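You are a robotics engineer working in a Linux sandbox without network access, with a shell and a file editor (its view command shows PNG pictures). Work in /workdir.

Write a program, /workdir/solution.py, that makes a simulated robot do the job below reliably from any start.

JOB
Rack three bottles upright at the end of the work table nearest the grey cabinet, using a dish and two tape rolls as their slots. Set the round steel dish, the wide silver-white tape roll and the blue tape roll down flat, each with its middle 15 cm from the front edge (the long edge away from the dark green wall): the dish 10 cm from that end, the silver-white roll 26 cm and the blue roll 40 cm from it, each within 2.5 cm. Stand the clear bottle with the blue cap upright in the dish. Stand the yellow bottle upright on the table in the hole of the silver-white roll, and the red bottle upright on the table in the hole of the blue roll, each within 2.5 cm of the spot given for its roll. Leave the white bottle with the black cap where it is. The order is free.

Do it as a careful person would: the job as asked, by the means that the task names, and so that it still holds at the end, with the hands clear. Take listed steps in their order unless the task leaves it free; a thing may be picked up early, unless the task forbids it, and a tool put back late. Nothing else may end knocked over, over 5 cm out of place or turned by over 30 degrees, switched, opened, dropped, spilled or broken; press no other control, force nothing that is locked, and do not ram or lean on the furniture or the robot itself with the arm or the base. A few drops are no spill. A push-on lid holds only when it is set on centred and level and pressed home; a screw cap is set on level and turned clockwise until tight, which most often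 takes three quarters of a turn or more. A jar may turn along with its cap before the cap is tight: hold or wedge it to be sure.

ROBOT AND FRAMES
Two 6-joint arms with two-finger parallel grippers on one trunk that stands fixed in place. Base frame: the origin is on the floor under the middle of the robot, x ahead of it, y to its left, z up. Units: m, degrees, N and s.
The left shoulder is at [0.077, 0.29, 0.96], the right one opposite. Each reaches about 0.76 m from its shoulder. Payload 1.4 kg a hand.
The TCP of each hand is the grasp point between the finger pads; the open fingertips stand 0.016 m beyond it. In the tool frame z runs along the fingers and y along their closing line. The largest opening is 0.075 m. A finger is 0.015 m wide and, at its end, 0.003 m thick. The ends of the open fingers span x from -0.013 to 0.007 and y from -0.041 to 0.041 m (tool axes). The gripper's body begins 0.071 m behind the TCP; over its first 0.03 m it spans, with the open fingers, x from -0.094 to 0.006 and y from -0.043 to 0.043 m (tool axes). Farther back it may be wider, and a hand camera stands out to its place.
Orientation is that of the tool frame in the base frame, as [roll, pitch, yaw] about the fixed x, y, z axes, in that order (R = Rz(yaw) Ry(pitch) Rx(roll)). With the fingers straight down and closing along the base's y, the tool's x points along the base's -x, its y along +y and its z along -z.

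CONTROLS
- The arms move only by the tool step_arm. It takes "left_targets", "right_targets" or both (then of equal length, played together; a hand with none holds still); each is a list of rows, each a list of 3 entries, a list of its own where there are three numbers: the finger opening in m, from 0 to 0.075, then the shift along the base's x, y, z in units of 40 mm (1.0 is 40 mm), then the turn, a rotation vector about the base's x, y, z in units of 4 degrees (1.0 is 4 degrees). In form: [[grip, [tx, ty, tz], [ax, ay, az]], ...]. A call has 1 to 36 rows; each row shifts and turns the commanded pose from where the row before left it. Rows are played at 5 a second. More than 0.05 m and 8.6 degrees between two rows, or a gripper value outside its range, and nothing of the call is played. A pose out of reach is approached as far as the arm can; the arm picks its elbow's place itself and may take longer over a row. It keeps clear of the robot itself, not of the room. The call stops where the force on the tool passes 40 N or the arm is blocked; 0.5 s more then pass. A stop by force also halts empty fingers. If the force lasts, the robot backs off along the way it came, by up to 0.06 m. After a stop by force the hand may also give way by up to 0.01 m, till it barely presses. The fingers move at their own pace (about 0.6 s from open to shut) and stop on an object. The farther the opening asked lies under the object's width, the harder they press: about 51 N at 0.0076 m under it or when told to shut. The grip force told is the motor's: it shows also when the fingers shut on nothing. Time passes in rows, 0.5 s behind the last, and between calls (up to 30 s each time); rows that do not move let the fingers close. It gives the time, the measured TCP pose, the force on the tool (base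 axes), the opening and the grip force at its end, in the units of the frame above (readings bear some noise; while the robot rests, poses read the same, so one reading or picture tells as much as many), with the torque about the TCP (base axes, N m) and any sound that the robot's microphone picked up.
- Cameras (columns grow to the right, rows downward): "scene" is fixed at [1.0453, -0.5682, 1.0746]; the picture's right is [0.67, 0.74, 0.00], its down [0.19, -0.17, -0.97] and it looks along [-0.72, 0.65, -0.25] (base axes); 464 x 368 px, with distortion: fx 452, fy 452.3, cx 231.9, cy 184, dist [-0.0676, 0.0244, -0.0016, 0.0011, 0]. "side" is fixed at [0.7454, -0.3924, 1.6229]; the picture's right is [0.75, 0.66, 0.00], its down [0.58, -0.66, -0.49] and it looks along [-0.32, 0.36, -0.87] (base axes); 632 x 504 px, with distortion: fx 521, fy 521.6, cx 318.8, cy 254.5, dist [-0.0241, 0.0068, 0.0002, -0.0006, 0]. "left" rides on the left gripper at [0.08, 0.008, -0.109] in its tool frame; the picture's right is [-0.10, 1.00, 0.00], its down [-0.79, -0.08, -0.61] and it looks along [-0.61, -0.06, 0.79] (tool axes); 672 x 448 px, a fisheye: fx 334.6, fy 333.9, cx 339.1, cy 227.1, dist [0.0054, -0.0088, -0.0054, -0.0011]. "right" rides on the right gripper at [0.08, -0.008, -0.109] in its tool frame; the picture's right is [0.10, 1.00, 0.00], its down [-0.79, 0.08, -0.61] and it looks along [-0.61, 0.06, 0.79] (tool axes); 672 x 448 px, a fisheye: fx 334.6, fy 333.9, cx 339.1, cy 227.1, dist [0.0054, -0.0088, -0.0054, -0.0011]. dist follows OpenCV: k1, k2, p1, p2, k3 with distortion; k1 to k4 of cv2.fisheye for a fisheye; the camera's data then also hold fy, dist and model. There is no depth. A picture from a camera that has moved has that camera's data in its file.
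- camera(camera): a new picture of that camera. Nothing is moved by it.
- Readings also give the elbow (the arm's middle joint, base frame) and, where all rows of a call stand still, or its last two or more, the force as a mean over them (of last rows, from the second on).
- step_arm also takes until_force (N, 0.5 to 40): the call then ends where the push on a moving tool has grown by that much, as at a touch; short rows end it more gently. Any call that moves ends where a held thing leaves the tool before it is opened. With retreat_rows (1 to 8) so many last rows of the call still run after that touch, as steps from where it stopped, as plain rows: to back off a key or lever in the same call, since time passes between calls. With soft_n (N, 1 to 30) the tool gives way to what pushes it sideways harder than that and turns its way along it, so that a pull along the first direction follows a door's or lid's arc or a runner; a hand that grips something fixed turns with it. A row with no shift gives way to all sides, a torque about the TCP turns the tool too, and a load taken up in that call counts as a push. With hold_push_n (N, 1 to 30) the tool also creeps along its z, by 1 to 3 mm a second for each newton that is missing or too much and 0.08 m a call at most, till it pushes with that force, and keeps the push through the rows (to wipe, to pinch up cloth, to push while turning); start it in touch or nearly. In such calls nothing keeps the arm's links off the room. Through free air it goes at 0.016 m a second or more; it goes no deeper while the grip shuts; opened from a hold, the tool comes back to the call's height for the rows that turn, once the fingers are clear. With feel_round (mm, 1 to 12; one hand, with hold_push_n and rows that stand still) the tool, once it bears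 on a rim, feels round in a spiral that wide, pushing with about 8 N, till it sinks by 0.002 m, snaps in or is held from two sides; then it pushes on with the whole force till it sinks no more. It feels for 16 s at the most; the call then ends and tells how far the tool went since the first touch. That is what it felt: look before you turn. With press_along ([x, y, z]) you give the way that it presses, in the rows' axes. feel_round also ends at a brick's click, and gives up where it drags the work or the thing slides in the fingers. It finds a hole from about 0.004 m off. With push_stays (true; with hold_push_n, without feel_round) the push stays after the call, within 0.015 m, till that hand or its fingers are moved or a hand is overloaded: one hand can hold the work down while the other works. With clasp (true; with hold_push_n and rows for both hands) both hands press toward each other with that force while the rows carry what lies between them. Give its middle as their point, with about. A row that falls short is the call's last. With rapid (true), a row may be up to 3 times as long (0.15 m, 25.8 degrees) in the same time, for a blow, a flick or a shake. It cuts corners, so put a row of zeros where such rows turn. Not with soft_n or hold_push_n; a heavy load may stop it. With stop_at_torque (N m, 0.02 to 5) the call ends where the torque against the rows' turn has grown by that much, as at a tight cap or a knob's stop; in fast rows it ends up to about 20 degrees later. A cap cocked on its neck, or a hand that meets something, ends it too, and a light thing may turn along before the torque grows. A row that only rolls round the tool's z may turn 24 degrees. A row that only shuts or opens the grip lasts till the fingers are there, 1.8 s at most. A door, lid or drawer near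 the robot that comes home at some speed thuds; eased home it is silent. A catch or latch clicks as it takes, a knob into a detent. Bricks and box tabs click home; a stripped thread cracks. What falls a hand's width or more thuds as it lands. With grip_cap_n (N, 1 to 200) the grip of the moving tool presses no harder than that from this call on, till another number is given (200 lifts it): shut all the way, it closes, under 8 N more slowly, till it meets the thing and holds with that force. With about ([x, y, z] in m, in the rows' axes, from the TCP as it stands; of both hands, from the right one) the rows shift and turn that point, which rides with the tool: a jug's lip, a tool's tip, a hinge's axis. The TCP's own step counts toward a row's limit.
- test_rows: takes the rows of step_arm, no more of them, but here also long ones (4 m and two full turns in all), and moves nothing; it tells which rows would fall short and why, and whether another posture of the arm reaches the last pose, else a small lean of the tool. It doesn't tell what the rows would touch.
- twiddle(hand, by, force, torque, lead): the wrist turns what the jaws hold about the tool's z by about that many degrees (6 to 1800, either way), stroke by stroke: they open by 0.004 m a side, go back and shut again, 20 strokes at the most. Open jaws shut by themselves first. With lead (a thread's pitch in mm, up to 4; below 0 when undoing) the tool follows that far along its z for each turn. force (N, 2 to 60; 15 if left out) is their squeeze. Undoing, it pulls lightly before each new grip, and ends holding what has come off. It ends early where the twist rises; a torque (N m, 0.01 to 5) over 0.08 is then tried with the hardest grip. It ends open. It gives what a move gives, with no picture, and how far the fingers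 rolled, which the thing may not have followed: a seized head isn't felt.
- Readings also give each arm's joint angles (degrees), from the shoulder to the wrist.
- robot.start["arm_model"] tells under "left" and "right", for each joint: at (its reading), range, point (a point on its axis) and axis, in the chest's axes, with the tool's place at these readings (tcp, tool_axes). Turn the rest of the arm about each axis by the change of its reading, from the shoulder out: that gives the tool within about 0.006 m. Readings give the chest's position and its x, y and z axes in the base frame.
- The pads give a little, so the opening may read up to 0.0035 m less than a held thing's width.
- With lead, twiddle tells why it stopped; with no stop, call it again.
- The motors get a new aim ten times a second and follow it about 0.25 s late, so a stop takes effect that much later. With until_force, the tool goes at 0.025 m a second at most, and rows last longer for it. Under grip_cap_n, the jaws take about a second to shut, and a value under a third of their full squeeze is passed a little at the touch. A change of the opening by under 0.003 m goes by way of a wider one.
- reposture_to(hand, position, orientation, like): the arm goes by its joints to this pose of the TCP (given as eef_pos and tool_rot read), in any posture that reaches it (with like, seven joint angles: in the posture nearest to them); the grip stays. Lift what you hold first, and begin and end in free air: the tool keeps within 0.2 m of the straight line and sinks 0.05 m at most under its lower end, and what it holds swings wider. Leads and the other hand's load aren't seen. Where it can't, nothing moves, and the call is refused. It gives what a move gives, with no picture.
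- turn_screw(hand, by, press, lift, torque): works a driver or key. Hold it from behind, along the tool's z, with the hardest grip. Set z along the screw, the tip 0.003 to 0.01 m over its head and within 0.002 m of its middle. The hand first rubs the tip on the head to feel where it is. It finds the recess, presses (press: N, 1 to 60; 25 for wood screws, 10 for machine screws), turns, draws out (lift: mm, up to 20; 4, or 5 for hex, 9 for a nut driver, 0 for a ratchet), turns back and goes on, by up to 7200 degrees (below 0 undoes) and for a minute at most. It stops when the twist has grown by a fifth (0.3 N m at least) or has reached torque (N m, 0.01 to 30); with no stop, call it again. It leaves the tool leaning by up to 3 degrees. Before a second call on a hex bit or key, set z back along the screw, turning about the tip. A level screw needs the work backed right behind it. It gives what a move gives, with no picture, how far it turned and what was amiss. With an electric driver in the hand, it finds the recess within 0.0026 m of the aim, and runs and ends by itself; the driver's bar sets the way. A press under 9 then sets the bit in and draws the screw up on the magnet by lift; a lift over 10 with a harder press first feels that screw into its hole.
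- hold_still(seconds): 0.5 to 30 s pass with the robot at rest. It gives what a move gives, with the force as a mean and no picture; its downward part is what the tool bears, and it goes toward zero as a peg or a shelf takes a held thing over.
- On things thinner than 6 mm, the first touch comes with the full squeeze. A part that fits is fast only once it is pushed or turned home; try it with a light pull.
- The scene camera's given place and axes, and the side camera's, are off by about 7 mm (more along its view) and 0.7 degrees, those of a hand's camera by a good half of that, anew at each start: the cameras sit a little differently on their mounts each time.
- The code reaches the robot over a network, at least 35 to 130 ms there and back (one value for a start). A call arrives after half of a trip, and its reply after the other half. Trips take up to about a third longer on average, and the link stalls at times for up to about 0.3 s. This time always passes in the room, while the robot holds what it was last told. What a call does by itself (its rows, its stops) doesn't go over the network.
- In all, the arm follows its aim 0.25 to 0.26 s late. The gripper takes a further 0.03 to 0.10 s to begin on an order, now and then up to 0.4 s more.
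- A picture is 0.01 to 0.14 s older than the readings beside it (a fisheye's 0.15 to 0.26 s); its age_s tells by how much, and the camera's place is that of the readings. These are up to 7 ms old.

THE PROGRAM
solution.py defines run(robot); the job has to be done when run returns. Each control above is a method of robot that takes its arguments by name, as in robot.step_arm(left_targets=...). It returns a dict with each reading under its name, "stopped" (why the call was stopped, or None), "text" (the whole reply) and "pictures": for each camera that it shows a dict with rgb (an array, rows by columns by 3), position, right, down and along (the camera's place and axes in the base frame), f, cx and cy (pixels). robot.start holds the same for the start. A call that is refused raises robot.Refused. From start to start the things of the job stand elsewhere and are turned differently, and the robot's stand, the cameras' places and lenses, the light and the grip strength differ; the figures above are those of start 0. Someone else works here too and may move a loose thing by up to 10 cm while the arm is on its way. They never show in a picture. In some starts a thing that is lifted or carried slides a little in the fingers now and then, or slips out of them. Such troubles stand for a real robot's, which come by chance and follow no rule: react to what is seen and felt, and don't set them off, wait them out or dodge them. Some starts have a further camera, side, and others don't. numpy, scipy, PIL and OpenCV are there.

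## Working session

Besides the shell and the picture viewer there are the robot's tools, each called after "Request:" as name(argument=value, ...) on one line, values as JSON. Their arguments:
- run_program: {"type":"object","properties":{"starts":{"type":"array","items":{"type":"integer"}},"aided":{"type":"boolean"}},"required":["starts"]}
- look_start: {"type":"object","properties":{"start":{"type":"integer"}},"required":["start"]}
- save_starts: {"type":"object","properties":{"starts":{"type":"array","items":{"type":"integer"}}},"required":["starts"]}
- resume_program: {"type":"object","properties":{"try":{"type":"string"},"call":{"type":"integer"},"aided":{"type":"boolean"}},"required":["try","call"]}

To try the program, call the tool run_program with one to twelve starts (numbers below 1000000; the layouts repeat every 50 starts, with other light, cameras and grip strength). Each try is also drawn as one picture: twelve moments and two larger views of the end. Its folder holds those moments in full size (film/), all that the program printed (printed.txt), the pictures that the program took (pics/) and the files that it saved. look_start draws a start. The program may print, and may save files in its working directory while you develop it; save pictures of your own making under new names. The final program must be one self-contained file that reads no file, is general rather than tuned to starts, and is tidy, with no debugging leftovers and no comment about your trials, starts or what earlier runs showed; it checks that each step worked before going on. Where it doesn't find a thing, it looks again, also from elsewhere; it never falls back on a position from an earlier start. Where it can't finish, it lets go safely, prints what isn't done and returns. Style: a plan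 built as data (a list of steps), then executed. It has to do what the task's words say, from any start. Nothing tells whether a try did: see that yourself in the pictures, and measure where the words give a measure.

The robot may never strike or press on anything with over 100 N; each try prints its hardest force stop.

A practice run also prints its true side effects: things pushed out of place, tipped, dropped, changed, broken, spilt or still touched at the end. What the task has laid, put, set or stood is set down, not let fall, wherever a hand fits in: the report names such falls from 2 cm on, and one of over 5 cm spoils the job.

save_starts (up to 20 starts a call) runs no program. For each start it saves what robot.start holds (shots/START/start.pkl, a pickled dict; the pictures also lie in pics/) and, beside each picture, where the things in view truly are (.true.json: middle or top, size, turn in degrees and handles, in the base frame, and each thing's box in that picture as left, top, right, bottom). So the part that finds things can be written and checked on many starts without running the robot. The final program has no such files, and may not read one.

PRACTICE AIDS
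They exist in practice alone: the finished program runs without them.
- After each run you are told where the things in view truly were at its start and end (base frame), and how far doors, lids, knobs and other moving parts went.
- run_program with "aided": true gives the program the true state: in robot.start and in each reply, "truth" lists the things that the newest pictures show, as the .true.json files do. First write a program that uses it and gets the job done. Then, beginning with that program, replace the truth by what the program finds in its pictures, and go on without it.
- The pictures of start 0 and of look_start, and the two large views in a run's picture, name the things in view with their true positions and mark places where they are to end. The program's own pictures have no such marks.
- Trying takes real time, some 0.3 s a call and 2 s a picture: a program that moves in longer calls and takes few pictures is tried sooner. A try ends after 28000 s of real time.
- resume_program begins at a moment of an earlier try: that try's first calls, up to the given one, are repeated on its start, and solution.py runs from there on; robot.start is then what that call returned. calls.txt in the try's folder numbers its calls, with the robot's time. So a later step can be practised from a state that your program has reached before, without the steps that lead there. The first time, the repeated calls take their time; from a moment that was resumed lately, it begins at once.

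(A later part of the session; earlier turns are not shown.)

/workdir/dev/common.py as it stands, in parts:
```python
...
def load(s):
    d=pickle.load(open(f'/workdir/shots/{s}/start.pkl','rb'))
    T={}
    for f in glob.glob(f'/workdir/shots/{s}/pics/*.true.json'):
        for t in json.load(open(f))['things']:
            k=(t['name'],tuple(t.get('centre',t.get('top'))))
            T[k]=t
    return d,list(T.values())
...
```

```bash
cd /workdir; cat src/b_arm.py; cat src/c_see.py
```

```text
# ---------------------------------------------------------------- arms

class Arm:
    """Kinematics and latest readings of one arm."""

    MARGIN = np.array([4, 4, 9, 2.5, 4, 4]) * DEG

    def __init__(self, hand, start):
        model, real = start["arm_model"][hand], [0, 1, 3, 4, 5, 6]
        chest = np.array(start["chest position"])
        self.hand = hand
        self.zero = np.radians(model["at"])[real]
        self.low, self.high = np.radians(model["range"])[real].T
        self.points = np.array(model["point"])[real] + chest
        self.axes = unit(np.array(model["axis"])[real])
        self.home = frame_of_axes(model["tool_axes"], model["tcp"] + chest)

        # Restate the chain pointing ahead, with the three wrist axes square to each other.
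        square = np.array([0, 20, 80, 80, 90, 0]) * DEG
        links = self.links(square)
        self.points = carry(links, self.points[:, None])[:, 0]
        self.axes = rotate(links, self.axes[:, None])[:, 0]
        self.home, self.zero = links[-1] @ self.home, square
        self.wrist = self.points[5] + self.axes[5] * (self.axes[5] @ (self.points[4] - self.points[5]))
        self.read(start)
        self.aim = self.tool(self.joints)
        self.grip = 0.075

    def read(self, reply):
        axes = Rotation.from_euler("xyz", reply[self.hand + "_tool_rot"], degrees=True).as_matrix()
        self.joints = self.solve(frame(axes, reply[self.hand + "_eef_pos"]))
        self.gap = reply[self.hand + "_finger_gap"]

    def links(self, joints):
        """The motion of each link from where it is at the zero posture."""
        motions = swing((joints - self.zero)[..., None] * self.axes, self.points)
        return np.array(list(itertools.accumulate(np.moveaxis(motions, -3, 0), np.matmul)))

    def tool(self, joints):
        return self.links(joints)[-1] @ self.home

    def solve(self, tool):
        """Joint angles for tool poses; the elbow leaves its range where a pose is too far."""
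        def in_plane(point):
            return point[0] - self.points[0, 0] + 1j * point[2]

        wrist = carry(tool, local(self.home, self.wrist)[None])[..., 0, :] - self.points[0] * [1, 1, 0]
        heading = np.arctan2(wrist[..., 1], wrist[..., 0])
        basis = np.array([self.axes[3], self.axes[4], np.cross(self.axes[3], self.axes[4])])
        m = basis @ turn(-heading[..., None] * Z) @ tool[..., :3, :3] @ self.home[:3, :3].T @ basis.T
        pitch = np.arctan2(-m[..., 1, 2], m[..., 2, 2])
        sideways = np.arcsin(m[..., 0, 2].clip(-1, 1))
        roll = np.arctan2(-m[..., 0, 1], m[..., 0, 0]) * np.sign(basis[2] @ self.axes[5])
        shoulder, elbow, cuff = map(in_plane, self.points[1:4])
        upper, fore = elbow - shoulder, cuff - elbow
        span = (np.hypot(wrist[..., 0], wrist[..., 1]) + 1j * wrist[..., 2] - shoulder
                - (in_plane(self.wrist) - cuff) * np.exp(-1j * pitch))
        cosine = (abs(span) ** 2 - abs(upper) ** 2 - abs(fore) ** 2) / (2 * abs(upper * fore))
        bend = np.angle(fore / upper) + np.arccos(np.clip(cosine, -1, 1))
        lean = np.angle((upper + fore * np.exp(-1j * bend)) / span)
        return self.zero + np.stack(
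            [heading * np.sign(self.axes[0, 2]), lean, bend, pitch - lean - bend, sideways, roll], -1)

    def slack(self, joints):
        """The least angle that any joint has left before its margin."""
        return (np.minimum(joints - self.low, self.high - joints) - self.MARGIN).min(-1)


# ---------------------------------------------------------------- pictures

class View:
    """One picture: its lens, and maps of its edges and colours."""

    WAYS = 12

    def __init__(self, camera, picture):
        self.camera, self.lens = camera, picture
        rgb = cv2.GaussianBlur(np.asarray(picture["rgb"], np.float32), (0, 0), 0.8)
        self.covered = np.zeros(rgb.shape[:2], np.uint8)
        lab = cv2.cvtColor(rgb / 255, cv2.COLOR_RGB2Lab)
        self.du = cv2.Sobel(lab, cv2.CV_32F, 1, 0, scale=1 / 8)
        self.dv = cv2.Sobel(lab, cv2.CV_32F, 0, 1, scale=1 / 8)
        uu, vv, uv = (cv2.GaussianBlur(np.einsum("ijk,ijk->ij", a, b), (0, 0), 1.2)
                      for a, b in ((self.du, self.du), (self.dv, self.dv), (self.du, self.dv)))
        contrast = np.hypot(uu - vv, 2 * uv) + 1e-6
        strength = contrast / (contrast + 4) * (contrast / (uu + vv + 1e-5)) ** 2
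        self.edges = []
        for angle in np.arange(self.WAYS, dtype=np.float32) * 2 * np.pi / self.WAYS:
            agree = np.maximum(0, (np.cos(angle) * (uu - vv) + np.sin(angle) * 2 * uv) / contrast)
            self.edges.append(strength * agree * agree * agree)
        self.spread = {}

        red, green, blue = np.moveaxis(np.log(rgb + 8), -1, 0)
        a, b = red - green, green - blue
        self.warmth = a + b
        self.paint = np.stack([
            ramp(np.hypot(a - 0.12, b - 0.1), 0.45, 0.3) * ramp(lab[..., 0], 14, 22),
            ramp(lab[..., 0], 42, 28),
            ramp(a + 2 * b, -0.1, -0.3),
            ramp(b - 2 * a, -0.2, 0.1) * ramp(b, 0.4, 0.65),
            ramp(a - 0.6 * b, 0.4, 0.55)], -1)

    def pixels(self, points):
        """Where points, given in the camera's frame, are in the picture."""
        lens, k = self.lens, self.lens.get("dist", np.zeros(5))
        x, y, z = np.moveaxis(points, -1, 0)
        if lens.get("model") == "fisheye":
            r = np.hypot(x, y) + 1e-12
            angle = np.minimum(np.arctan2(r, z), 1.45)
            s = angle * angle
            scale = angle * (1 + s * (k[0] + s * (k[1] + s * (k[2] + s * k[3])))) / r
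            u, v = x * scale, y * scale
        else:
            z = np.maximum(z, 0.5 * np.hypot(x, y) + 1e-6)
            x, y = x / z, y / z
            s = x * x + y * y
            scale = 1 + s * (k[0] + s * (k[1] + s * k[4]))
            u = x * scale + 2 * k[2] * x * y + k[3] * (s + 2 * x * x)
            v = y * scale + 2 * k[3] * x * y + k[2] * (s + 2 * y * y)
        return np.stack([lens["f"] * u + lens["cx"], lens.get("fy", lens["f"]) * v + lens["cy"]], -1)

    def strokes(self, points, directions):
        """Pixels of edge points and the normals of the edges there."""
        at = self.pixels(points)
        way = unit(self.pixels(points + 1e-4 * directions) - at)
        return at, way[..., ::-1] * [1, -1]

    def index(self, at):
        rows, columns = self.covered.shape
        at = np.rint(at).astype(int)
        return at[..., 1].clip(0, rows - 1), at[..., 0].clip(0, columns - 1)

    def cover(self, hulls, margin):
        """Mask the picture's border and these convex bodies, given in the camera's frame."""
        mask = np.zeros_like(self.covered)
        part = np.linspace(0, 1, 5)[:, None, None, None]
        for hull in hulls:
            points = (hull[:, None] * part + hull * (1 - part)).reshape(-1, 3)
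            points = points[points[:, 2] > 0.005]
            if len(points) > 2:
                cv2.fillConvexPoly(mask, cv2.convexHull(np.rint(self.pixels(points)).astype(np.int32)), 1)
        mask = cv2.dilate(mask, np.ones((2 * margin + 1,) * 2, np.uint8))
        mask[:3] = mask[-3:] = mask[:, :3] = mask[:, -3:] = 1
        if self.lens.get("model") == "fisheye":
            v, u = np.indices(mask.shape)
            mask[np.hypot(u - self.lens["cx"], v - self.lens["cy"]) > 0.99 * self.lens["f"]] = 1
        self.covered = mask

    def open_at(self, at):
        return self.covered[self.index(at)] == 0

    def painted(self, at, colours):
        return self.paint[(*self.index(at), colours)]

    def edge_near(self, at, normals, radius):
        """How clear an edge with this normal lies within radius pixels, from 0 to 1."""
        if radius not in self.spread:
            disc = cv2.getStructuringElement(cv2.MORPH_ELLIPSE, (2 * radius + 1,) * 2)
            self.spread[radius] = np.array(
                [cv2.GaussianBlur(cv2.dilate(e, disc), (0, 0), 0.3 + radius / 2) for e in self.edges])
        way = np.rint(np.arctan2(normals[..., 1], normals[..., 0]) * self.WAYS / np.pi).astype(int)
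        return self.spread[radius][(way % self.WAYS, *self.index(at))]

    def snap(self, at, normals, reach):
        """Distance along each normal to the likeliest edge, and how clear that edge is."""
        steps = np.arange(-int(5 * reach + 4), int(5 * reach + 4) + 1) / 2
        probe = (at[:, None] + steps[:, None] * normals[:, None]).astype(np.float32)
        du, dv = (cv2.remap(d, probe, None, cv2.INTER_LINEAR) for d in (self.du, self.dv))
        nu, nv = normals.T[..., None, None]
        across, along = ((du * nu + dv * nv) ** 2).sum(-1), ((du * nv - dv * nu) ** 2).sum(-1)
        slope = cv2.GaussianBlur(np.sqrt(across), (5, 1), 1.0)
        before, here, after = slope[:, :-2], slope[:, 1:-1], slope[:, 2:]
        clear = (across / (across + 2) * (across / (across + along + 1e-9)) ** 4)[:, 1:-1]
        clear = clear * (here > before) * (here >= after)
        offset = steps[1:-1] + ((before - after) / np.minimum(before - 2 * here + after, -1e-6)).clip(-1, 1) / 4
        best = np.arange(len(at)), (clear * np.sqrt(here) * np.exp(-(offset / (reach + 0.5)) ** 2 / 2)).argmax(1)
        return offset[best], clear[best]


def camera_pose(picture):
    return frame_of_axes([picture["right"], picture["down"], picture["along"]], picture["position"])


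def mean_where(values, chosen):
    return (values * chosen).sum(-1) / np.maximum(chosen.sum(-1), 1)


# ---------------------------------------------------------------- where everything is

Sighting = namedtuple("Sighting", "share match")    # part of the outline in view; how well it fits


class Scene:
    """Places of the things, the table and the cameras, and the errors of the joint readings.

    The filter's state is a small motion (shift, turn) of each body in the frame that it is fixed
    in, and for each arm a lasting offset and a passing play of its six joints.
    """

    OFFSET = np.array([0.6, 0.6, 0.6, 2.6, 2.2, 2.4]) * DEG
    PLAY = np.array([0.2, 0.25, 0.3, 0.7, 0.6, 0.5]) * DEG
    FOUND, DOUBTED, GONE = 0.5, 0.45, 0.2

    def __init__(self, arms, pictures):
        self.arms = arms
        self.cameras = list(pictures)
        self.random = np.random.default_rng(0)
        names = ["table", *SHAPES, *pictures, *itertools.product(HANDS, ("offset", "play"))]
        self.part = {name: slice(6 * k, 6 * k + 6) for k, name in enumerate(names)}
        self.size = 6 * len(names)
        self.covariance = np.zeros((self.size, self.size))
        self.pose, self.holder, self.error, self.mount = {}, {}, {}, {}
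        self.missing, self.sightings, self.calibrated = set(SHAPES), {}, set()
        for camera, picture in pictures.items():
            if camera in HANDS:
                self.mount[camera] = inv(arms[camera].tool(arms[camera].joints)) @ camera_pose(picture)
                self.put(camera, self.mount[camera], np.diag([0.0045] * 3 + [0.3 * DEG] * 3), camera)
                for kind, spread in (("offset", self.OFFSET), ("play", self.PLAY)):
                    self.error[camera, kind] = np.zeros(6)
                    self.loosen((camera, kind), np.diag(spread))
            else:
                self.put(camera, camera_pose(picture), np.diag([0.006] * 3 + [0.5 * DEG] * 3))

    # -- state

    def loosen(self, name, spread, keep=1.0):
        part = self.part[name]
        self.covariance[part] *= keep
        self.covariance[:, part] *= keep
        self.covariance[part, part] += spread @ spread.T

    def put(self, name, pose, spread, holder=None):
        self.pose[name], self.holder[name] = pose, holder
        self.loosen(name, spread, keep=0.0)
        self.missing.discard(name)

    def lay(self, name, pose, spread):
        lying = pose[2, 2] < 0.5
        self.put(name, pose, np.diag([spread, spread, 0, 0, 0, 8 * DEG * lying]))

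    def sway(self, name, slide, tilt):
        """Spread of a held thing that may slide along the pads and tilt about the grasp point."""
        spread = np.diag([slide, 0.3 * slide, slide, 0.7 * tilt, tilt, 0.7 * tilt])
        spread[:3, 3:] = np.cross(spread[3:, 3:], self.pose[name][:3, 3]).T
        return spread

    def take(self, name, hand):
        self.put(name, inv(self.tool(hand)) @ self.pose[name], np.zeros((6, 6)), hand)
        self.loosen(name, self.sway(name, 0.004, 4 * DEG) + np.diag([0, 0.003, 0, 0, 0, 0]))

    def release(self, name):
        self.lay(name, self.standing(name, self.place(name)[:2, 3]), 0.006)

    def load(self, hand):
        return next((name for name in SHAPES if self.holder.get(name) == hand), None)

    def known(self):
        return [name for name in SHAPES if name not in self.missing]

    def layout(self):
        """Poses of the things on the table, as last seen."""
        return {name: self.pose[name] for name in SHAPES if name in self.pose and not self.holder[name]}

    def standing(self, name, spots):
        """Upright poses of a thing at these spots, on the table or on the floor of the dish."""
        height = TABLE_HEIGHT
        if not SHAPES[name].hole and "dish" in self.layout():
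            height = height + SHAPES["dish"].floor * (norm(spots - self.pose["dish"][:2, 3], axis=-1) < 0.05)
        return shift(xyz(spots[..., 0], spots[..., 1], height))

    def joint_error(self, hand, change=None):
        keys = (hand, "offset"), (hand, "play")
        return sum(self.error[key] + (0 if change is None else change[self.part[key]]) for key in keys)

    def tool(self, hand, change=None):
        """Where the tool truly is."""
        return self.arms[hand].tool(self.arms[hand].joints + self.joint_error(hand, change))

    def changed(self, name, change):
        if change is None:
            return self.pose[name]
        motion = change[self.part[name]]
        return frame(turn(motion[3:]) @ self.pose[name][:3, :3], self.pose[name][:3, 3] + motion[:3])

    def place(self, name, change=None):
        """A body's pose in the base frame."""
        pose = self.changed(name, change)
        return self.tool(self.holder[name], change) @ pose if self.holder[name] else pose

    def commit(self, change, covariance):
        self.pose = {name: self.changed(name, change) for name in self.pose}
        self.error = {key: value + change[self.part[key]] for key, value in self.error.items()}
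        self.covariance = covariance

    def twists(self, name, hand, change):
        """How a body, or a bare hand, moves (velocity at the origin, turn) with each number of the state."""
        twists, axes = np.zeros((self.size, 6)), np.eye(3)
        if hand:
            arm = self.arms[hand]
            links = arm.links(arm.joints + self.joint_error(hand, change))
            hinges, ways = carry(links, arm.points[:, None])[:, 0], rotate(links, arm.axes[:, None])[:, 0]
            twists[self.part[hand, "offset"]] = twists[self.part[hand, "play"]] = np.c_[np.cross(hinges, ways), ways]
            axes = (links[-1] @ arm.home)[:3, :3].T
        if name in self.pose:
< truncated lines 305-336 >
...amera's frame.

        Only what no thing hides is given; last comes the number of edge points before that choice.
        """
        camera = self.place(view.camera, change)
        eye, spots, colours = camera[:3, 3], np.zeros((0, 3)), np.zeros(0, int)
        places = {other: self.place(other, change) for other in self.known()}
        if name in SHAPES:
            shape, pose = SHAPES[name], places[name]
            points, directions, shows = shape.outline(local(pose, eye))
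            lines = [(points[shows], directions[shows])]
            shows = shape.spots_show(local(pose, eye))
            spots, colours = shape.spots[shows], shape.colours[shows]
        elif name == "table":
            pose = self.place(name, change)
            lines = [FRONT_EDGE, END_EDGE] + [FRONT_UNDERSIDE] * int(local(pose, eye)[0] < 0)
        else:
            pose, places = self.tool(view.camera, change), {}
            lines = [along_line(beside_pad(edge, self.arms[view.camera].gap, side), 0.003)
                     for edge in FINGER_EDGES for side in (-1, 1)]
        points, directions = map(np.vstack, zip(*lines))
        edge_clear, spot_clear = (self.unhidden(name, carry(pose, p), eye, places) for p in (points, spots))
        seen = inv(camera) @ pose
        return (carry(seen, points[edge_clear]), rotate(seen, directions[edge_clear]),
                carry(seen, spots[spot_clear]), colours[spot_clear], len(points))

    def flow(self, view, name, points, change):
        """How the pixels of a body's points move with the state: an array [point, 2, state]."""
        camera = self.place(view.camera, change)
        twists = (self.twists(name, self.holder.get(name, view.camera), change)
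                  - self.twists(view.camera, self.holder[view.camera], change))
        slopes = (view.pixels(points[:, None] + 1e-5 * camera[:3, :3]) - view.pixels(points)[:, None]) / 1e-5
        slopes = np.swapaxes(slopes, 1, 2)
        return np.concatenate([slopes, np.cross(carry(camera, points)[:, None], slopes)], -1) @ twists.T

    # -- fitting

    def rough_fit(self, view, names, change, rounds):
        """Try random states within the filter's doubt and keep the one that suits the picture best."""
        values, vectors = np.linalg.eigh(self.covariance)
        root = vectors * np.sqrt(values.clip(0))
        for scale, radius in rounds:
            trials = scale * self.random.standard_normal((1500, self.size)) @ root.T
            trials[0] = 0
            score = np.zeros(len(trials))
            for name in names:
                points, directions, spots, colours, _ = self.drawing(view, name, change)
                points, directions, spots, colours = points[::2], directions[::2], spots[::2], colours[::2]
                at, normals = view.strokes(points, directions)
                at = at + np.moveaxis(self.flow(view, name, points, change) @ trials.T, -1, 0)
                score += ((view.edge_near(at, normals, radius) - 0.4) * view.open_at(at)).sum(-1)
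                at = view.pixels(spots) + np.moveaxis(self.flow(view, name, spots, change) @ trials.T, -1, 0)
                score += ((view.painted(at, colours) - 0.5) * view.open_at(at)).sum(-1)
            change = change + trials[score.argmax()]
        return change

    def fine_fit(self, view, names, change, reaches=(4, 3, 2, 1.5, 1, 1)):
        """Pull the outlines onto the picture's edges; gives the change of state and its covariance."""
        covariance = self.covariance
        for reach in reaches:
            rows = []
            for name in names:
                points, directions = self.drawing(view, name, change)[:2]
                at, normals = view.strokes(points, directions)
                free = view.open_at(at)
                if free.any():
                    offset, clear = view.snap(at[free], normals[free], reach)
                    slopes = np.einsum("pi,pis->ps", normals[free], self.flow(view, name, points[free], change))
                    spacing = SPACING * view.lens["f"] / norm(points[free], axis=1)
                    rows.append((slopes, offset, clear * np.minimum(spacing / 20, 0.3)))
            if not rows:
                return 0 * change, self.covariance
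            slopes, offset, trust = map(np.concatenate, zip(*rows))
            wanted = offset + slopes @ change
            for _ in range(3):
                weight = trust / reach ** 2 / (1 + ((wanted - slopes @ change) / reach) ** 2) ** 2
                information = slopes.T @ (slopes * weight[:, None])
                covariance = np.linalg.solve(np.eye(self.size) + self.covariance @ information, self.covariance)
                change = covariance @ (slopes.T @ (weight * wanted))
        return change, (covariance + covariance.T) / 2

    def judge(self, view, name, change):
        points, directions, spots, colours, count = self.drawing(view, name, change)
        at, normals = view.strokes(points, directions)
        free = view.open_at(at)
        if free.sum() < 12:
            return Sighting(0.0, 0.0)
        offset, clear = view.snap(at[free], normals[free], 1)
        allowed = 0.9 + 0.0004 * view.lens["f"] / norm(points[free], axis=1)
        match = ((abs(offset) < allowed) & (clear > 0.3)).mean()
        at = view.pixels(spots)
        return Sighting(free.sum() / count, match * self.paint_match(view, at, colours, view.open_at(at), 1.0))

    @staticmethod
    def paint_match(view, at, colours, shows, benefit):
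        """How well the worst of a thing's colours shows; one out of sight counts as benefit."""
        painted, worst = view.painted(at, colours), 1.0
        for colour in set(colours):
            chosen = shows & (colours == colour)
            share = ((painted * chosen).sum(-1) + 2 * benefit) / (chosen.sum(-1) + 2)
            worst = np.minimum(worst, ramp(share, -0.6 if colour == DARK else 0.05, 0.65))
        return worst

    # -- finding

    def likeness(self, view, name, poses, change, radius):
        """How much the picture looks like the thing at each of these poses."""
        shape, camera = SHAPES[name], self.place(view.camera, change)
        eye, seen = camera[:3, 3], inv(camera) @ poses
        at = view.pixels(carry(seen, shape.spots))
        shows = shape.spots_show(local(poses, eye)) & view.open_at(at)
        if radius is None:
            return self.paint_match(view, at, shape.colours, shows, 0.2)
        others = {other: self.place(other, change) for other in self.known() if other != name}
        shows &= self.unhidden(name, carry(poses, shape.spots), eye, others)
        paint = self.paint_match(view, at, shape.colours, shows, 0.2)
        points, directions, faces = (part[:, ::2] for part in shape.outline(local(poses, eye)))
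        at, normals = view.strokes(carry(seen, points)[faces], rotate(seen, directions)[faces])
        clear = view.open_at(at) & self.unhidden(name, carry(poses, points)[faces], eye, others)
        edges = np.zeros(faces.shape)
        edges[faces] = np.where(clear, view.edge_near(at, normals, radius), 0.3)
        return paint * mean_where(edges, faces)

    def search(self, view, name, change):
        """The upright pose on the table at which the picture looks most like the thing."""
        step = 0.008
        spots = np.stack(np.meshgrid(np.arange(0.2, 0.8, step), np.arange(-0.65, 0.65, step)), -1).reshape(-1, 2)
        poses = self.standing(name, spots)
        if "table" in self.pose:
            across, off_end, _ = local(self.pose["table"], poses[:, :3, 3]).T
            poses = poses[(across > 0) & (across < 0.4) & (off_end < 0)]
        paint = self.likeness(view, name, poses, change, None)
        poses = poses[np.argsort(-paint)[:min(3000, (paint > 0.35).sum())]]
        if not len(poses):
            return None
        nudges = np.array(list(itertools.product((-1, -0.5, 0, 0.5, 1), repeat=2)))
        for radius, keep in zip((8, 3) if view.camera in HANDS else (3, 1), (12, 3)):
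            best = poses[np.argsort(-self.likeness(view, name, poses, change, radius))[:keep]]
            step /= 2
            poses = self.standing(name, (best[:, None, :2, 3] + step * nudges).reshape(-1, 2))
        return poses[self.likeness(view, name, poses, change, 1).argmax()]

    def try_at(self, view, name, pose, change, needed):
        """Believe the thing to be at this pose if the picture bears that out."""
        before = dict(self.pose), dict(self.holder), set(self.missing), self.covariance
        self.covariance = 0 * self.covariance
        self.lay(name, pose, 0.01)
        change = change.copy()
        change[self.part[name]] = 0
        self.covariance = before[3].copy()
        self.lay(name, pose, 0.03)
        sighting = self.judge(view, name, change)
        if sighting.match > 0.2:
            names = [other for other in self.known() if other == name or self.sightings[other].match > self.GONE]
            fitted = self.fine_fit(view, names + ["table"] * ("table" in self.pose), change, (2, 1.5, 1))[0]
            sighting = self.judge(view, name, fitted)
            if sighting.share > 0.4 and sighting.match > needed:
                self.sightings[name] = sighting
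                return fitted
        self.pose, self.holder, self.missing, self.covariance = before
        return None

    def find_table(self, view, change):
        """Look outward from the things for the two lines where the table's wood ends."""
        to_camera = inv(self.place(view.camera, change))
        spots = np.array([self.place(name, change)[:3, 3] for name in self.known()])
        start = xyz(spots[:, 0].min(), spots[:, 1].max(), TABLE_HEIGHT)
        at = view.pixels(carry(to_camera, start + xyz(*np.meshgrid(np.linspace(0, 0.2, 9), np.linspace(-0.3, 0.1, 15)), 0)))
        wood = np.median(view.warmth[view.index(at)])
        corner = start
        for outward, lengthwise, span, far in ((Y, X, (0.0, 0.3), 0.5), (-X, Y, (-0.6, -0.02), 0.2)):
            distances = np.arange(0.01, far, 0.002)
            lines = corner + distances[:, None, None] * outward + np.linspace(*span, 50)[:, None] * lengthwise
            at, normals = view.strokes(carry(to_camera, lines), rotate(to_camera, lengthwise))
            within, beyond = (view.pixels(carry(to_camera, lines + d * outward)) for d in (-0.012, 0.02))
            shows = view.open_at(at) & view.open_at(within) & view.open_at(beyond)
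            within, beyond = view.warmth[view.index(within)], view.warmth[view.index(beyond)]
            votes = view.edge_near(at, normals, 3) * ramp(within - beyond, 0, 0.2) * ramp(within / wood, 0.5, 0.8)
            score = mean_where(votes, shows) * (shows.sum(-1) >= 15)
            if score.max() < 0.3:
                return
            first = np.argmax(score > 0.7 * score.max())
            corner = corner + distances[first + score[first:first + 6].argmax()] * outward
        self.put("table", shift(corner), np.diag([0.02, 0.02, 0, 0, 0, 1.5 * DEG]))

    def calibrate(self, view):
        """Find how a hand's camera sits on its mount from the outline of the fingers."""
        view.cover([], 0)
        change = self.rough_fit(view, ["fingers"], np.zeros(self.size), ((1.3, 8), (0.6, 3), (0.25, 3)))
        change, covariance = self.fine_fit(view, ["fingers"], change)
        if self.judge(view, "fingers", change).match > 0.7:
            self.commit(change, covariance)
            self.calibrated.add(view.camera)

    def observe(self, camera, picture):
        """Take in one picture; afterwards sightings tells what it showed of each thing."""
        view = View(camera, picture)
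        self.sightings = {name: Sighting(0.0, 0.0) for name in (*SHAPES, "table")}
        rounds = ((1.0, 8), (0.5, 3), (0.25, 3))
        if camera in HANDS:
            arm = self.arms[camera]
            arm.joints = arm.solve(camera_pose(picture) @ inv(self.mount[camera]))
            self.error[camera, "play"] *= 0.6
            self.loosen((camera, "play"), 0.8 * np.diag(self.PLAY), keep=0.6)
            if camera not in self.calibrated:
                self.calibrate(view)
                rounds = ((1.6, 8), (1.0, 8), (0.5, 8), (0.25, 3), (0.12, 3))
        self.cover_robot(view)
        load = self.load(camera)
        resting = [name for name in self.known() if not self.holder[name]]
        for name in resting:
            self.loosen(name, np.diag([0.001, 0.001, 0, 0, 0, 0]))

        names = resting + ["table"] * ("table" in self.pose)
        change = self.best_fit(view, names, names, np.zeros(self.size), rounds)
        if load:
            self.loosen(load, self.sway(load, 0.004, 3 * DEG))
            whole, self.covariance = self.covariance, np.zeros_like(self.covariance)
            self.covariance[self.part[load], self.part[load]] = whole[self.part[load], self.part[load]]
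            change[self.part[load]] = self.best_fit(view, [load], [load], 0 * change, ((2.0, 8), *rounds))[self.part[load]]
            self.covariance = whole
        for name in names + [load] * bool(load):
            self.sightings[name] = self.judge(view, name, change)

        anchored = camera not in HANDS or not names or any(self.sightings[n].match > self.FOUND for n in names)
        for name in list(SHAPES) * (2 if self.missing else 1) if anchored else ():
            share, match = self.sightings[name]
            if name in self.missing or (name in resting and share > 0.2 and match < self.DOUBTED):
                pose = self.search(view, name, change)
                fitted = None if pose is None else self.try_at(view, name, pose, change, max(self.FOUND, match + 0.15))
                if fitted is not None:
                    change = fitted
                elif share > 0.5 and match < self.GONE:
                    self.missing.add(name)
        if "table" not in self.pose and camera in HANDS and anchored and len(self.known()) > 2:
            self.find_table(view, change)

        names = [name for name in self.known() if self.sightings[name].match > self.GONE]
        names += ["table"] * ("table" in self.pose)
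        change, covariance = self.fine_fit(view, names, change, (3, 2, 1.5, 1, 1))
        for name in names:
            self.sightings[name] = self.judge(view, name, change)
        if any(sighting.match > self.FOUND for sighting in self.sightings.values()):
            self.commit(change, covariance)

    def best_fit(self, view, names, judged, change, rounds):
        """Fit from the present belief and, unless that is plainly right, from a rough search too."""
        def merit(state):
            sightings = [self.judge(view, name, state) for name in judged]
            return sum(s.share * s.match for s in sightings) / max(sum(s.share for s in sightings), 1e-6)

        fits = [self.fine_fit(view, names, change)[0]]
        if names and merit(fits[0]) < 0.75:
            fits.append(self.fine_fit(view, names, self.rough_fit(view, names, change, rounds))[0])
        return max(fits, key=merit)
```

```bash
cd /workdir; cat dev/common.py dev/mont.py dev/dbg.py dev/p1.py; cat solution.py
```

```text
import pickle,json,glob,numpy as np,cv2
def load(s):
    d=pickle.load(open(f'/workdir/shots/{s}/start.pkl','rb'))
    T={}
    for f in glob.glob(f'/workdir/shots/{s}/pics/*.true.json'):
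        for t in json.load(open(f))['things']:
            k=(t['name'],tuple(t.get('centre',t.get('top'))))
            T[k]=t
    return d,list(T.values())
def byname(T):
    return {t['name']:t for t in T}
import sys;sys.path.insert(0,'/workdir/dev')
from common import *
def mont(ims,cols,out,labels=None):
    h=max(i.shape[0] for i in ims);w=max(i.shape[1] for i in ims)
    rows=(len(ims)+cols-1)//cols
    M=np.zeros((rows*h,cols*w,3),np.uint8)
    for k,i in enumerate(ims):
        i=np.ascontiguousarray(i).copy()
        if labels: cv2.putText(i,str(labels[k]),(5,20),0,0.6,(255,255,0),2)
        M[k//cols*h:k//cols*h+i.shape[0],k%cols*w:k%cols*w+i.shape[1]]=i
    cv2.imwrite(out,M[:,:,::-1])
if __name__=='__main__':
    for c,n,cols in (('scene',12,4),('side',9,3),('left',9,3),('right',9,3)):
        mont([load(s)[0]['pictures'][c]['rgb'] for s in range(n)],cols,f'/tmp/m_{c}.png',list(range(n)))
NAMES={'steel parts dish':'dish','duct tape':'silver roll','masking tape':'blue roll','distilled water bottle':'clear bottle','guitar polish bottle':'yellow bottle','string cleaner bottle':'red bottle','fret polish bottle':'white bottle'}
def truthmap(T):
    th={NAMES[t['name']]:np.array([*t['centre'][:2],t['foot_top_z'][0]]) for t in T if t['name'] in NAMES}
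    c=[t for t in T if t['name']=='work table'][0]['centre']
    return th,np.array((c[0]-0.5,c[1]+0.855))
def overlay(sc,c,pic,label=''):
    v=View(c,pic);sc.cover_robot(v);im=np.array(pic['rgb']).copy()
    cv2.drawContours(im,cv2.findContours(v.covered,cv2.RETR_LIST,cv2.CHAIN_APPROX_NONE)[0],-1,(255,0,255),1)
    for n in sc.known()+['table']*('table' in sc.pose):
        P,D=sc.drawing(v,n,None)[:2];at,nn=v.strokes(P,D);ok=v.open_at(at)
        if not ok.any(): continue
        d,w=v.snap(at[ok],nn[ok],1)
        for (a,b),x,y in zip(at[ok],d,w): cv2.circle(im,(int(round(a)),int(round(b))),1,(0,255,0) if abs(x)<1.5 and y>.3 else (0,140,255),-1)
        cv2.putText(im,'%s %.2f'%(n[:3],sc.sightings[n].match),tuple(np.median(at[ok],0).astype(int).tolist()),0,0.4,(255,255,0),1)
    cv2.putText(im,label,(5,15),0,0.5,(255,255,0),1)
    return im
import sys,time;sys.path.insert(0,'/workdir/dev')
from mont import *
exec(''.join(open('/workdir/src/'+f).read() for f in('a_head.py','b_arm.py','c_see.py')))
exec(open('/workdir/dev/dbg.py').read())
np.set_printoptions(suppress=True,linewidth=250,precision=1)
cams=sys.argv[1].split(',');starts=eval(sys.argv[2]);ims=[]
for s in starts:
    S,T=load(s);th,tb=truthmap(T);t=time.time()
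    arms={h:Arm(h,S) for h in HANDS};sc=Scene(arms,S['pictures'])
    for c in cams:
        sc.observe(c,S['pictures'][c])
        if len(starts)<4: ims.append(overlay(sc,c,S['pictures'][c]))
    E=np.array([sc.pose[n][:2,3]-th[n][:2] for n in sc.known()]);m=np.median(E,0) if len(E) else np.zeros(2)
    print('%2d %.1fs'%(s,time.time()-t),'common %5.1f %5.1f'%tuple(m*1e3),' '.join('%s %4.0f %.2f|'%(n[:3],norm(sc.pose[n][:2,3]-th[n][:2]-m)*1e3,sc.sightings[n].match) if n in sc.known() else n[:3]+' --------- |' for n in SHAPES),
      ((sc.pose['table'][:2,3]-tb-m)*1e3,'%.2f'%sc.sightings['table'].match) if 'table' in sc.pose else None,''.join(h[0] for h in sc.calibrated))
if ims: mont(ims,3,'/tmp/m.png')
import numpy as np, pickle, time
from scipy.spatial.transform import Rotation as Rot
def Rof(r): return Rot.from_euler('xyz',r,degrees=True).as_matrix()
DOWN=np.diag([-1.,1,-1])
def Rz(a): return Rot.from_euler('z',a,degrees=True).as_matrix()
def Ry(a): return Rot.from_euler('y',a,degrees=True).as_matrix()
def run(robot):
    st={'r':robot.start}
    log=[('start',robot.start)]
    cmd={h:(np.array(robot.start[h+'_eef_pos']),Rof(robot.start[h+'_tool_rot'])) for h in('left','right')}
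    def move(h,p,R,g=0.075):
        p0,R0=cmd[h]; d=np.array(p)-p0; w=Rot.from_matrix(R@R0.T).as_rotvec(degrees=True)
        n=int(max(1,np.ceil(np.linalg.norm(d)/0.03),np.ceil(np.linalg.norm(w)/7)))
        rows=[[g,list(d/n/0.04),list(w/n/4)]]*n+[[g,[0,0,0],[0,0,0]]]*2
        t=time.time()
        r=robot.step_arm(**{h+'_targets':rows}); cmd[h]=(np.array(p),R)
        print(h,'err',(np.array(r[h+'_eef_pos'])-p).round(4),Rot.from_matrix(Rof(r[h+'_tool_rot'])@R.T).as_rotvec(degrees=True).round(1),r['stopped'],r[h+'_ft_force'],r[h+'_joint angles'],list(r['pictures']),r['clock'],round(time.time()-t,1))
        return r
    def look(c):
        t=time.time(); r=robot.camera(camera=c); log.append((c,r)); print('look',c,r.get('clock'),round(time.time()-t,1)); return r
    r=move('left',[0.35,0.3,1.02],DOWN); print(r['text']); print(list(r))
    r=look('left'); print(r['text']); print(list(r))
    print(robot.test_rows(left_targets=[[0.075,[10,0,0],[0,0,0]]]))
    for h,p,R,g in [
        ('right',[0.3,-0.4,1.02],DOWN,0.075),
        ('left',[0.48,0.3,1.02],Ry(-15)@DOWN,0.075),
        ('left',[0.48,0.3,0.85],DOWN,0.075),
        ('left',[0.48,0.3,0.85],DOWN,0.04),
        ('left',[0.48,0.3,0.85],DOWN,0.0),
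        ('left',[0.48,0.3,1.0],DOWN,0.075),
        ('left',[0.42,0.124,0.98],Rz(-30)@DOWN,0.075),
        ('left',[0.40,0.03,0.98],Rz(-40)@DOWN,0.075),
        ('left',[0.47,-0.05,0.98],Rz(-40)@Ry(-20)@Rz(90)@DOWN,0.075),
        ('left',[0.47,-0.05,0.98],Rz(-40)@Ry(-20)@DOWN,0.075),
        ('left',[0.47,-0.05,0.98],Rz(-40)@Ry(-20)@Rz(-90)@DOWN,0.075),
        ('left',[0.35,0.3,1.02],DOWN,0.075),
        ('right',[0.40,-0.25,0.98],DOWN,0.075),
        ('right',[0.50,-0.25,0.98],DOWN,0.075),
        ('right',[0.50,-0.22,0.87],DOWN,0.075),
        ('right',[0.50,-0.22,0.98],DOWN,0.075),
        ('right',[0.38,-0.138,0.95],DOWN,0.075),
        ('right',[0.50,-0.05,0.98],Rz(30)@Ry(-15)@DOWN,0.075),
        ]:
        r=move(h,p,R,g); log.append(('move',r))
        if h not in r['pictures']: look(h)
    pickle.dump(log,open('log.pkl','wb'))
```

View /workdir/start0/pics/000_side.png

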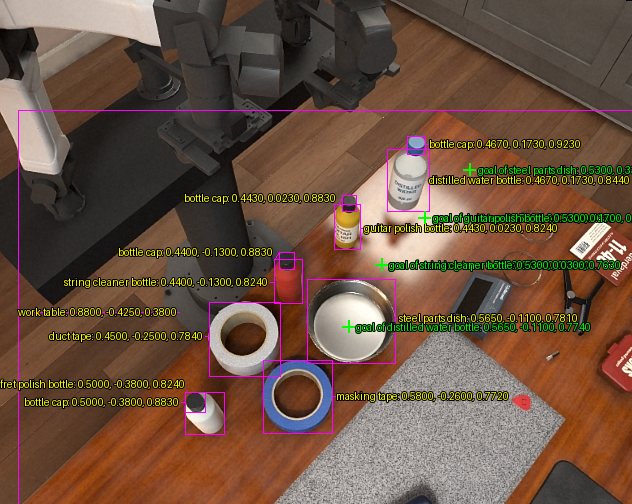

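View /workdir/start0/pics/000_scene.png

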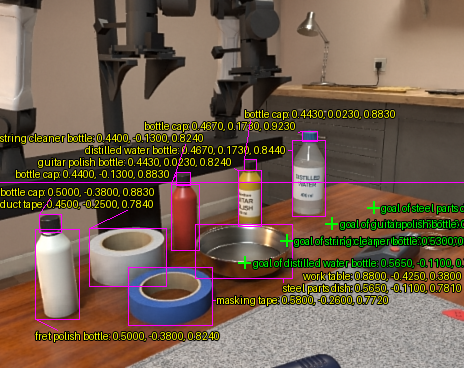

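```bash
cd /workdir; sed -n 232,275p src/c_see.py; ls runs/003_start1; cat runs/003_start1/printed.txt | head -60
```

```text
            links = arm.links(arm.joints + self.joint_error(hand, change))
            hinges, ways = carry(links, arm.points[:, None])[:, 0], rotate(links, arm.axes[:, None])[:, 0]
            twists[self.part[hand, "offset"]] = twists[self.part[hand, "play"]] = np.c_[np.cross(hinges, ways), ways]
            axes = (links[-1] @ arm.home)[:3, :3].T
        if name in self.pose:
            origin = self.place(name, change)[:3, 3]
            twists[self.part[name]] = np.block([[axes, 0 * axes], [np.cross(origin, axes), axes]])
        return twists

    # -- what a picture should show

    def cover_robot(self, view):
        to_camera, hulls = inv(self.place(view.camera)), []
        cube = np.array(list(itertools.product((-1, 1), repeat=3)))
        for hand, arm in self.arms.items():
            tool = self.tool(hand)
            parts = [beside_pad(FINGER_HULL, arm.gap, side) for side in (-1, 1)] + [PALM_HULL]
            if hand != view.camera:
                parts = [(part[:, None] + 0.008 * cube[::3]).reshape(-1, 3) for part in parts[:2]]
                parts += [cube * [0.06, 0.075, 0.025] + [-0.044, 0, -0.068],
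                          cube * [0.07, 0.025, 0.02] + [0.04, 0, -0.12]]
                joints = carry(arm.links(arm.joints), arm.points[:, None])[:, 0]
                spine = np.vstack([joints[1:], carry(tool, np.array([[-0.044, 0, -0.11]]))])
                hulls += [np.vstack([a + 0.04 * cube, b + 0.04 * cube]) for a, b in zip(spine, spine[1:])]
            hulls += [carry(tool, part) for part in parts]
        view.cover([carry(to_camera, hull) for hull in hulls], 4)

    def unhidden(self, name, points, eye, places):
        """Whether points of a body are clear of the things at these places, itself included."""
        clear = np.ones(points.shape[:-1], bool)
        for other, pose in places.items():
            margin = -0.001 if other == name else 0.002
            clear &= ~SHAPES[other].hides(carry(inv(pose), points), local(pose, eye), margin)
        return clear

    def drawing(self, view, name, change):
        """A body's edge points and directions and its paint spots and colours, in the camera's frame.

        Only what no thing hides is given; last comes the number of edge points before that choice.
        """
        camera = self.place(view.camera, change)
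        eye, spots, colours = camera[:3, 3], np.zeros((0, 3)), np.zeros(0, int)
        places = {other: self.place(other, change) for other in self.known()}
        if name in SHAPES:
calls.txt
film
film.png
log.pkl
pics
printed.txt
solution.py
left err [-0.0007  0.0008 -0.0005] [ 0.6 -0.1  0.3] None [-3.2, 0.7, -2.3] [0.1, 14.1, 0.0, 79.6, 86.2, 90.6, 0.4] [] 2.2 1.9
clock: 2.2
left_eef_pos: [0.3493, 0.3008, 1.0195]
left_tool_rot: [179.4, 0.1, -179.7]
left_ft_force: [-3.2, 0.7, -2.3]
left_mean force: [-5.16, 0.1, -2.65]
left_wrist_torque: [0.09, -0.06, 0.05]
left_finger_gap: 0.0749
left_gripper_force: 0.0
left_joint angles: [0.1, 14.1, 0.0, 79.6, 86.2, 90.6, 0.4]
left_elbow: [0.1452, 0.3, 1.216]
right_eef_pos: [0.2638, -0.4634, 0.978]
right_tool_rot: [-179.3, -0.1, 179.8]
right_ft_force: [0.9, 0.0, -0.5]
right_mean force: [0.34, -0.03, 0.15]
right_wrist_torque: [0.0, 0.03, 0.0]
right_finger_gap: 0.0749
right_gripper_force: 0.0
right_joint angles: [-33.1, 5.1, 0.0, 99.7, 74.9, 90.6, -32.9]
right_elbow: [0.096, -0.3239, 1.223]
left joints allow a turn about the tool's z of: [120.0, -120.0]
chest position: [-0.0001, -0.0001, 0.9601]
chest axes: [[1.0, 0.0, 0.0], [0.0, 1.0, 0.0], [0.0, 0.0, 1.0]]
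['stopped', 'text', 'clock', 'left_eef_pos', 'left_tool_rot', 'left_ft_force', 'left_mean force', 'left_wrist_torque', 'left_finger_gap', 'left_gripper_force', 'left_joint angles', 'left_elbow', 'right_eef_pos', 'right_tool_rot', 'right_ft_force', 'right_mean force', 'right_wrist_torque', 'right_finger_gap', 'right_gripper_force', 'right_joint angles', 'right_elbow', "left joints allow a turn about the tool's z of", 'chest position', 'chest axes', 'truth', 'pictures']
look left None 1.4
taken
['stopped', 'text', 'taken', 'truth', 'pictures']
{'stopped': None, 'text': 'left hand would fall short: row 1 (row 1: joint 4 at its end (1 is at the shoulder); short by 0.377 m and 0.0 degrees; no clear posture reaches the last pose from here)', 'left hand would fall short': 'row 1 (row 1: joint 4 at its end (1 is at the shoulder); short by 0.377 m and 0.0 degrees; no clear posture reaches the last pose from here)', 'truth': [{'name': 'steel parts dish', 'centre': [0.515, -0.11, 0.781], 'size': [0.15, 0.146, 0.042], 'yaw': -90.0, 'tilt': 0, 'foot_top_z': [0.76, 0.802]}, {'name': 'work table', 'centre': [0.83, -0.425, 0.38], 'size': [1.71, 1.0, 0.76], 'yaw': -90.0, 'tilt': 0, 'foot_top_z': [0.0, 0.76]}, {'name': 'distilled water bottle', 'centre': [0.39, 0.124, 0.844], 'size': [0.064, 0.064, 0.168], 'yaw': -106.0, 'tilt': 0, 'foot_top_z': [0.76, 0.928]}, {'name': 'stock parts dish', 'top': [0.515, -0.11, 0.774], 'size': [0.094, 0.094], 'yaw': -90.0}, {'name': 'duct tape', 'centre': [0.4, -0.25, 0.784], 'size': [0.115, 0.115, 0.048], 'yaw': -90.0, 'tilt': 0, 'foot_top_z': [0.76, 0.808]}, {'name': 'guitar polish bottle', 'centre': [0.377, 0.03, 0.824], 'size': [0.044, 0.044, 0.128], 'yaw': 171.0, 'tilt': 0, 'foot_top_z': [0.76, 0.888]}, {'name': 'masking tape', 'centre': [0.53, -0.26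, 0.772], 'size': [0.112, 0.112, 0.025], 'yaw': -90.0, 'tilt': 0, 'foot_top_z': [0.76, 0.785]}, {'name': 'string cleaner bottle', 'centre': [0.354, -0.138, 0.824], 'size': [0.044, 0.044, 0.128], 'yaw': -50.0, 'tilt': 0, 'foot_top_z': [0.76, 0.888]}, {'name': 'bottle cap', 'centre': [0.39, 0.124, 0.923], 'size': [0.03, 0.03, 0.016], 'yaw': -106.0, 'tilt': 0, 'foot_top_z': [0.915, 0.931]}, {'name': 'bottle cap', 'centre': [0.45, -0.38, 0.883], 'size': [0.024, 0.024, 0.016], 'yaw': -90.0, 'tilt': 0, 'foot_top_z': [0.875, 0.891]}, {'name': 'fret polish bottle', 'centre': [0.45, -0.38, 0.824], 'size': [0.044, 0.044, 0.128], 'yaw': -90.0, 'tilt': 0, 'foot_top_z': [0.76, 0.888]}, {'name': 'bottle cap', 'centre': [0.377, 0.03, 0.883], 'size': [0.024, 0.024, 0.016], 'yaw': 171.0, 'tilt': 0, 'foot_top_z': [0.875, 0.891]}, {'name': 'bottle cap', 'centre': [0.354, -0.138, 0.883], 'size': [0.024, 0.024, 0.016], 'yaw': -50.0, 'tilt': 0, 'foot_top_z': [0.875, 0.891]}, {'name': 'old string coil', 'centre': [0.65, 0.295, 0.762], 'size': [0.076, 0.076, 0.004], 'yaw': -90.0, 'tilt': 0, 'foot_top_z': [0.76, 0.764]}, {'name': 'old string coil', 'centre': [0.68, 0.195, 0.762], 'size': [0.076, 0.076, 0.004], 'yaw': -90.0, 'tilt': 0, 'foot_top_z': [0.76, 0.764]}], 'pictures': {}}
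right err [-0.0047 -0.0017  0.    ] [-0.4 -0.3  0.2] None [-3.5, -0.2, -1.6] [-19.8, 5.7, 0.0, 89.4, 84.5, 90.3, -20.0] [] 3.9 1.7
look right None 1.1
left err [-0.003  -0.0012  0.002 ] [ 0.1  0.1 -0.1] None [3.7, -0.2, 2.4] [0.2, 31.7, 0.0, 53.3, 80.1, 90.1, 0.1] [] 5.9 1.9
look left None 1.4
left err [ 0.0007 -0.0016  0.0047] [ 0.1 -0.5 -0.1] None [-1.3, -0.1, 1.4] [0.3, 47.4, 0.0, 66.3, 65.9, 90.2, 0.2] [] 8.1 2.2
look left None 1.4
left err [ 0.0007 -0.0012  0.0047] [ 0.1 -0.5  0. ] None [-0.7, 0.2, 1.4] [0.2, 47.4, 0.0, 66.3, 65.9, 90.1, 0.2] [] 9.5 1.2
look left None 1.1
left err [ 0.0006 -0.0012  0.0042] [ 0.1 -0.4  0. ] None [-4.0, 0.2, 0.3] [0.2, 47.5, 0.0, 66.3, 65.9, 90.1, 0.2] [] 11.0 1.3
look left None 1.3
left err [-0.0019 -0.0012 -0.0497] [ 0.1 -0.4  0.1] None [6.5, -0.2, 1.3] [0.2, 47.2, 0.0, 44.8, 87.6, 90.1, 0.2] [] 12.8 1.9
look left None 1.2
left err [-0.0041  0.0026 -0.0461] [-0.  -0.1  0.1] None [-3.3, 1.6, -1.6] [26.4, 39.4, 0.0, 62.1, 78.4, 90.0, -3.5] [] 15.2 2.5
look left None 1.5
left err [ 0.0003  0.0011 -0.0449] [-0.7 -0.5 -0.2] None [-6.0, 3.9, -2.0] [38.4, 51.9, 0.0, 39.7, 87.6, 89.8, -1.7] [] 17.0 1.7
look left None 1.5
left err [-0.0017  0.0028 -0.055 ] [0.6 0.7 0.1] None [5.9, -3.1, 0.5] [35.2, 45.0, 0.0, 57.6, 58.3, 88.5, 85.6] [] 20.9 3.1
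look left None 1.3
left err [-0.0011  0.0019 -0.0468] [-5.4  3.2 16.8] None [0.9, -0.2, 0.2] [38.9, 62.9, 0.0, 19.4, 76.6, 89.7, 16.9] [] 23.7 2.9
look left None 1.4
left err [-0.0018  0.0025 -0.0564] [-4.2  5.  16.5] None [5.3, -5.9, 0.9] [45.1, 49.7, 0.0, 48.4, 62.9, 91.1, -67.5] [] 27.3 3.9
look left None 1.2
left err [-0.0031  0.0023 -0.0521] [ 0.3 -0.5 17. ] None [0.2, 0.4, -0.6] [-2.5, 12.1, 0.0, 93.9, 73.6, 90.3, 14.5] [] 32.1 4.2
look left None 1.3
right err [-0.0036 -0.0025  0.0026] [-0.1  0.1  0.2] None [-5.0, -2.1, -1.2] [7.2, 25.3, 0.0, 73.0, 81.8, 90.1, 7.0] [] 34.5 2.4
look right None 1.2
right err [-0.0591  0.0004  0.0019] [ 0.  -0.4  0.1] None [1.6, 1.9, 0.8] [6.8, 37.2, 0.0, 54.7, 87.8, 90.0, 6.7] [] 35.6 0.9
look right None 1.1
right err [-0.0572 -0.0023  0.0041] [ 0.1 -0.9  0.1] None [-0.6, -1.4, 0.9] [10.3, 38.2, 0.0, 77.6, 63.3, 90.0, 10.3] [] 37.4 1.9
look right None 1.4
right err [-0.0609 -0.0018 -0.0067] [-0.1  0.7  0. ] None [-0.3, -0.3, -1.8] [10.5, 38.8, 0.0, 54.2, 87.8, 90.0, 10.5] [] 39.2 1.7
look right None 1.2
```

```bash
cd /workdir; df -h . | tail -1; ls runs/003_start1/pics | head -20; du -sh runs/003_start1/*; cat runs/003_start1/pics/002_left.json 2>/dev/null | head -50; head -8 runs/003_start1/calls.txt; python3 - <<'E'
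import sys;sys.path.insert(0,'dev')
from common import *
S,T=load(0)
print(S['arm_model']['left'])
for t in T: print(t['name'],t.get('centre'),t.get('size'),t.get('foot_top_z'))
E
```

```text
/dev/vda        252G  1.6G   80G   2% /
000_left.json
000_left.png
000_right.json
000_right.png
000_scene.json
000_scene.png
000_side.json
000_side.png
002_left.json
002_left.png
005_right.json
005_right.png
008_left.json
008_left.png
010_left.json
010_left.png
012_left.json
012_left.png
015_left.json
015_left.png
4.0K	runs/003_start1/calls.txt
2.3M	runs/003_start1/film
1.2M	runs/003_start1/film.png
20M	runs/003_start1/log.pkl
9.1M	runs/003_start1/pics
8.0K	runs/003_start1/printed.txt
4.0K	runs/003_start1/solution.py
{"position": [0.2692, 0.3081, 1.1292], "right": [0.092, 0.9957, 0.0101], "down": [0.7866, -0.079, 0.6123], "along": [0.6106, -0.0484, -0.7905], "f": 334.6, "cx": 339.1, "cy": 227.1, "fy": 333.9, "dist": [0.0054, -0.0088, -0.0054, -0.0011], "model": "fisheye", "age_s": 0.227}1 2.2 s step_arm
2 2.2 s camera
3 2.3 s test_rows
4 3.9 s step_arm
5 3.9 s camera
6 5.9 s step_arm
7 5.9 s camera
8 8.1 s step_arm
{'at': [29.49, 12.71, 0.0, 91.38, 75.68, 89.6, 29.29], 'range': [[-148.0, 173.0], [-88.0, 118.0], [0.0, 0.0], [2.0, 175.0], [-88.0, 88.0], [2.0, 178.0], [-118.0, 118.0]], 'point': [[0.06, 0.3, -0.0409], [0.0774, 0.2901, 0.0], [0.0774, 0.2901, 0.0], [0.128, 0.2615, 0.2575], [0.3475, 0.1374, 0.2561], [0.3822, 0.1178, 0.1822], [0.3478, 0.137, 0.1468]], 'axis': [[0.0, 0.0, -1.0], [0.4923, 0.8704, 0.0], [0.0, 0.0, 0.0], [0.4923, 0.8704, 0.0], [0.4923, 0.8704, 0.0], [0.8704, -0.4923, 0.0039], [0.0, 0.008, 1.0]], 'slides': [False, False, False, False, False, False, False], 'tcp': [0.3038, 0.1361, 0.0158], 'tool_axes': [[-1.0, 0.0034, 0.0], [0.0034, 1.0, -0.008], [0.0, -0.008, -1.0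]]}
steel parts dish [0.565, -0.11, 0.781] [0.15, 0.146, 0.042] [0.76, 0.802]
work table [0.88, -0.425, 0.38] [1.71, 1.0, 0.76] [0.0, 0.76]
distilled water bottle [0.467, 0.173, 0.844] [0.064, 0.064, 0.168] [0.76, 0.928]
stock parts dish None [0.094, 0.094] None
duct tape [0.45, -0.25, 0.784] [0.115, 0.115, 0.048] [0.76, 0.808]
guitar polish bottle [0.443, 0.023, 0.824] [0.044, 0.044, 0.128] [0.76, 0.888]
masking tape [0.58, -0.26, 0.772] [0.112, 0.112, 0.025] [0.76, 0.785]
string cleaner bottle [0.44, -0.13, 0.824] [0.044, 0.044, 0.128] [0.76, 0.888]
bottle cap [0.467, 0.173, 0.923] [0.03, 0.03, 0.016] [0.915, 0.931]
bottle cap [0.443, 0.023, 0.883] [0.024, 0.024, 0.016] [0.875, 0.891]
bottle cap [0.44, -0.13, 0.883] [0.024, 0.024, 0.016] [0.875, 0.891]
bottle cap [0.5, -0.38, 0.883] [0.024, 0.024, 0.016] [0.875, 0.891]
fret polish bottle [0.5, -0.38, 0.824] [0.044, 0.044, 0.128] [0.76, 0.888]
```

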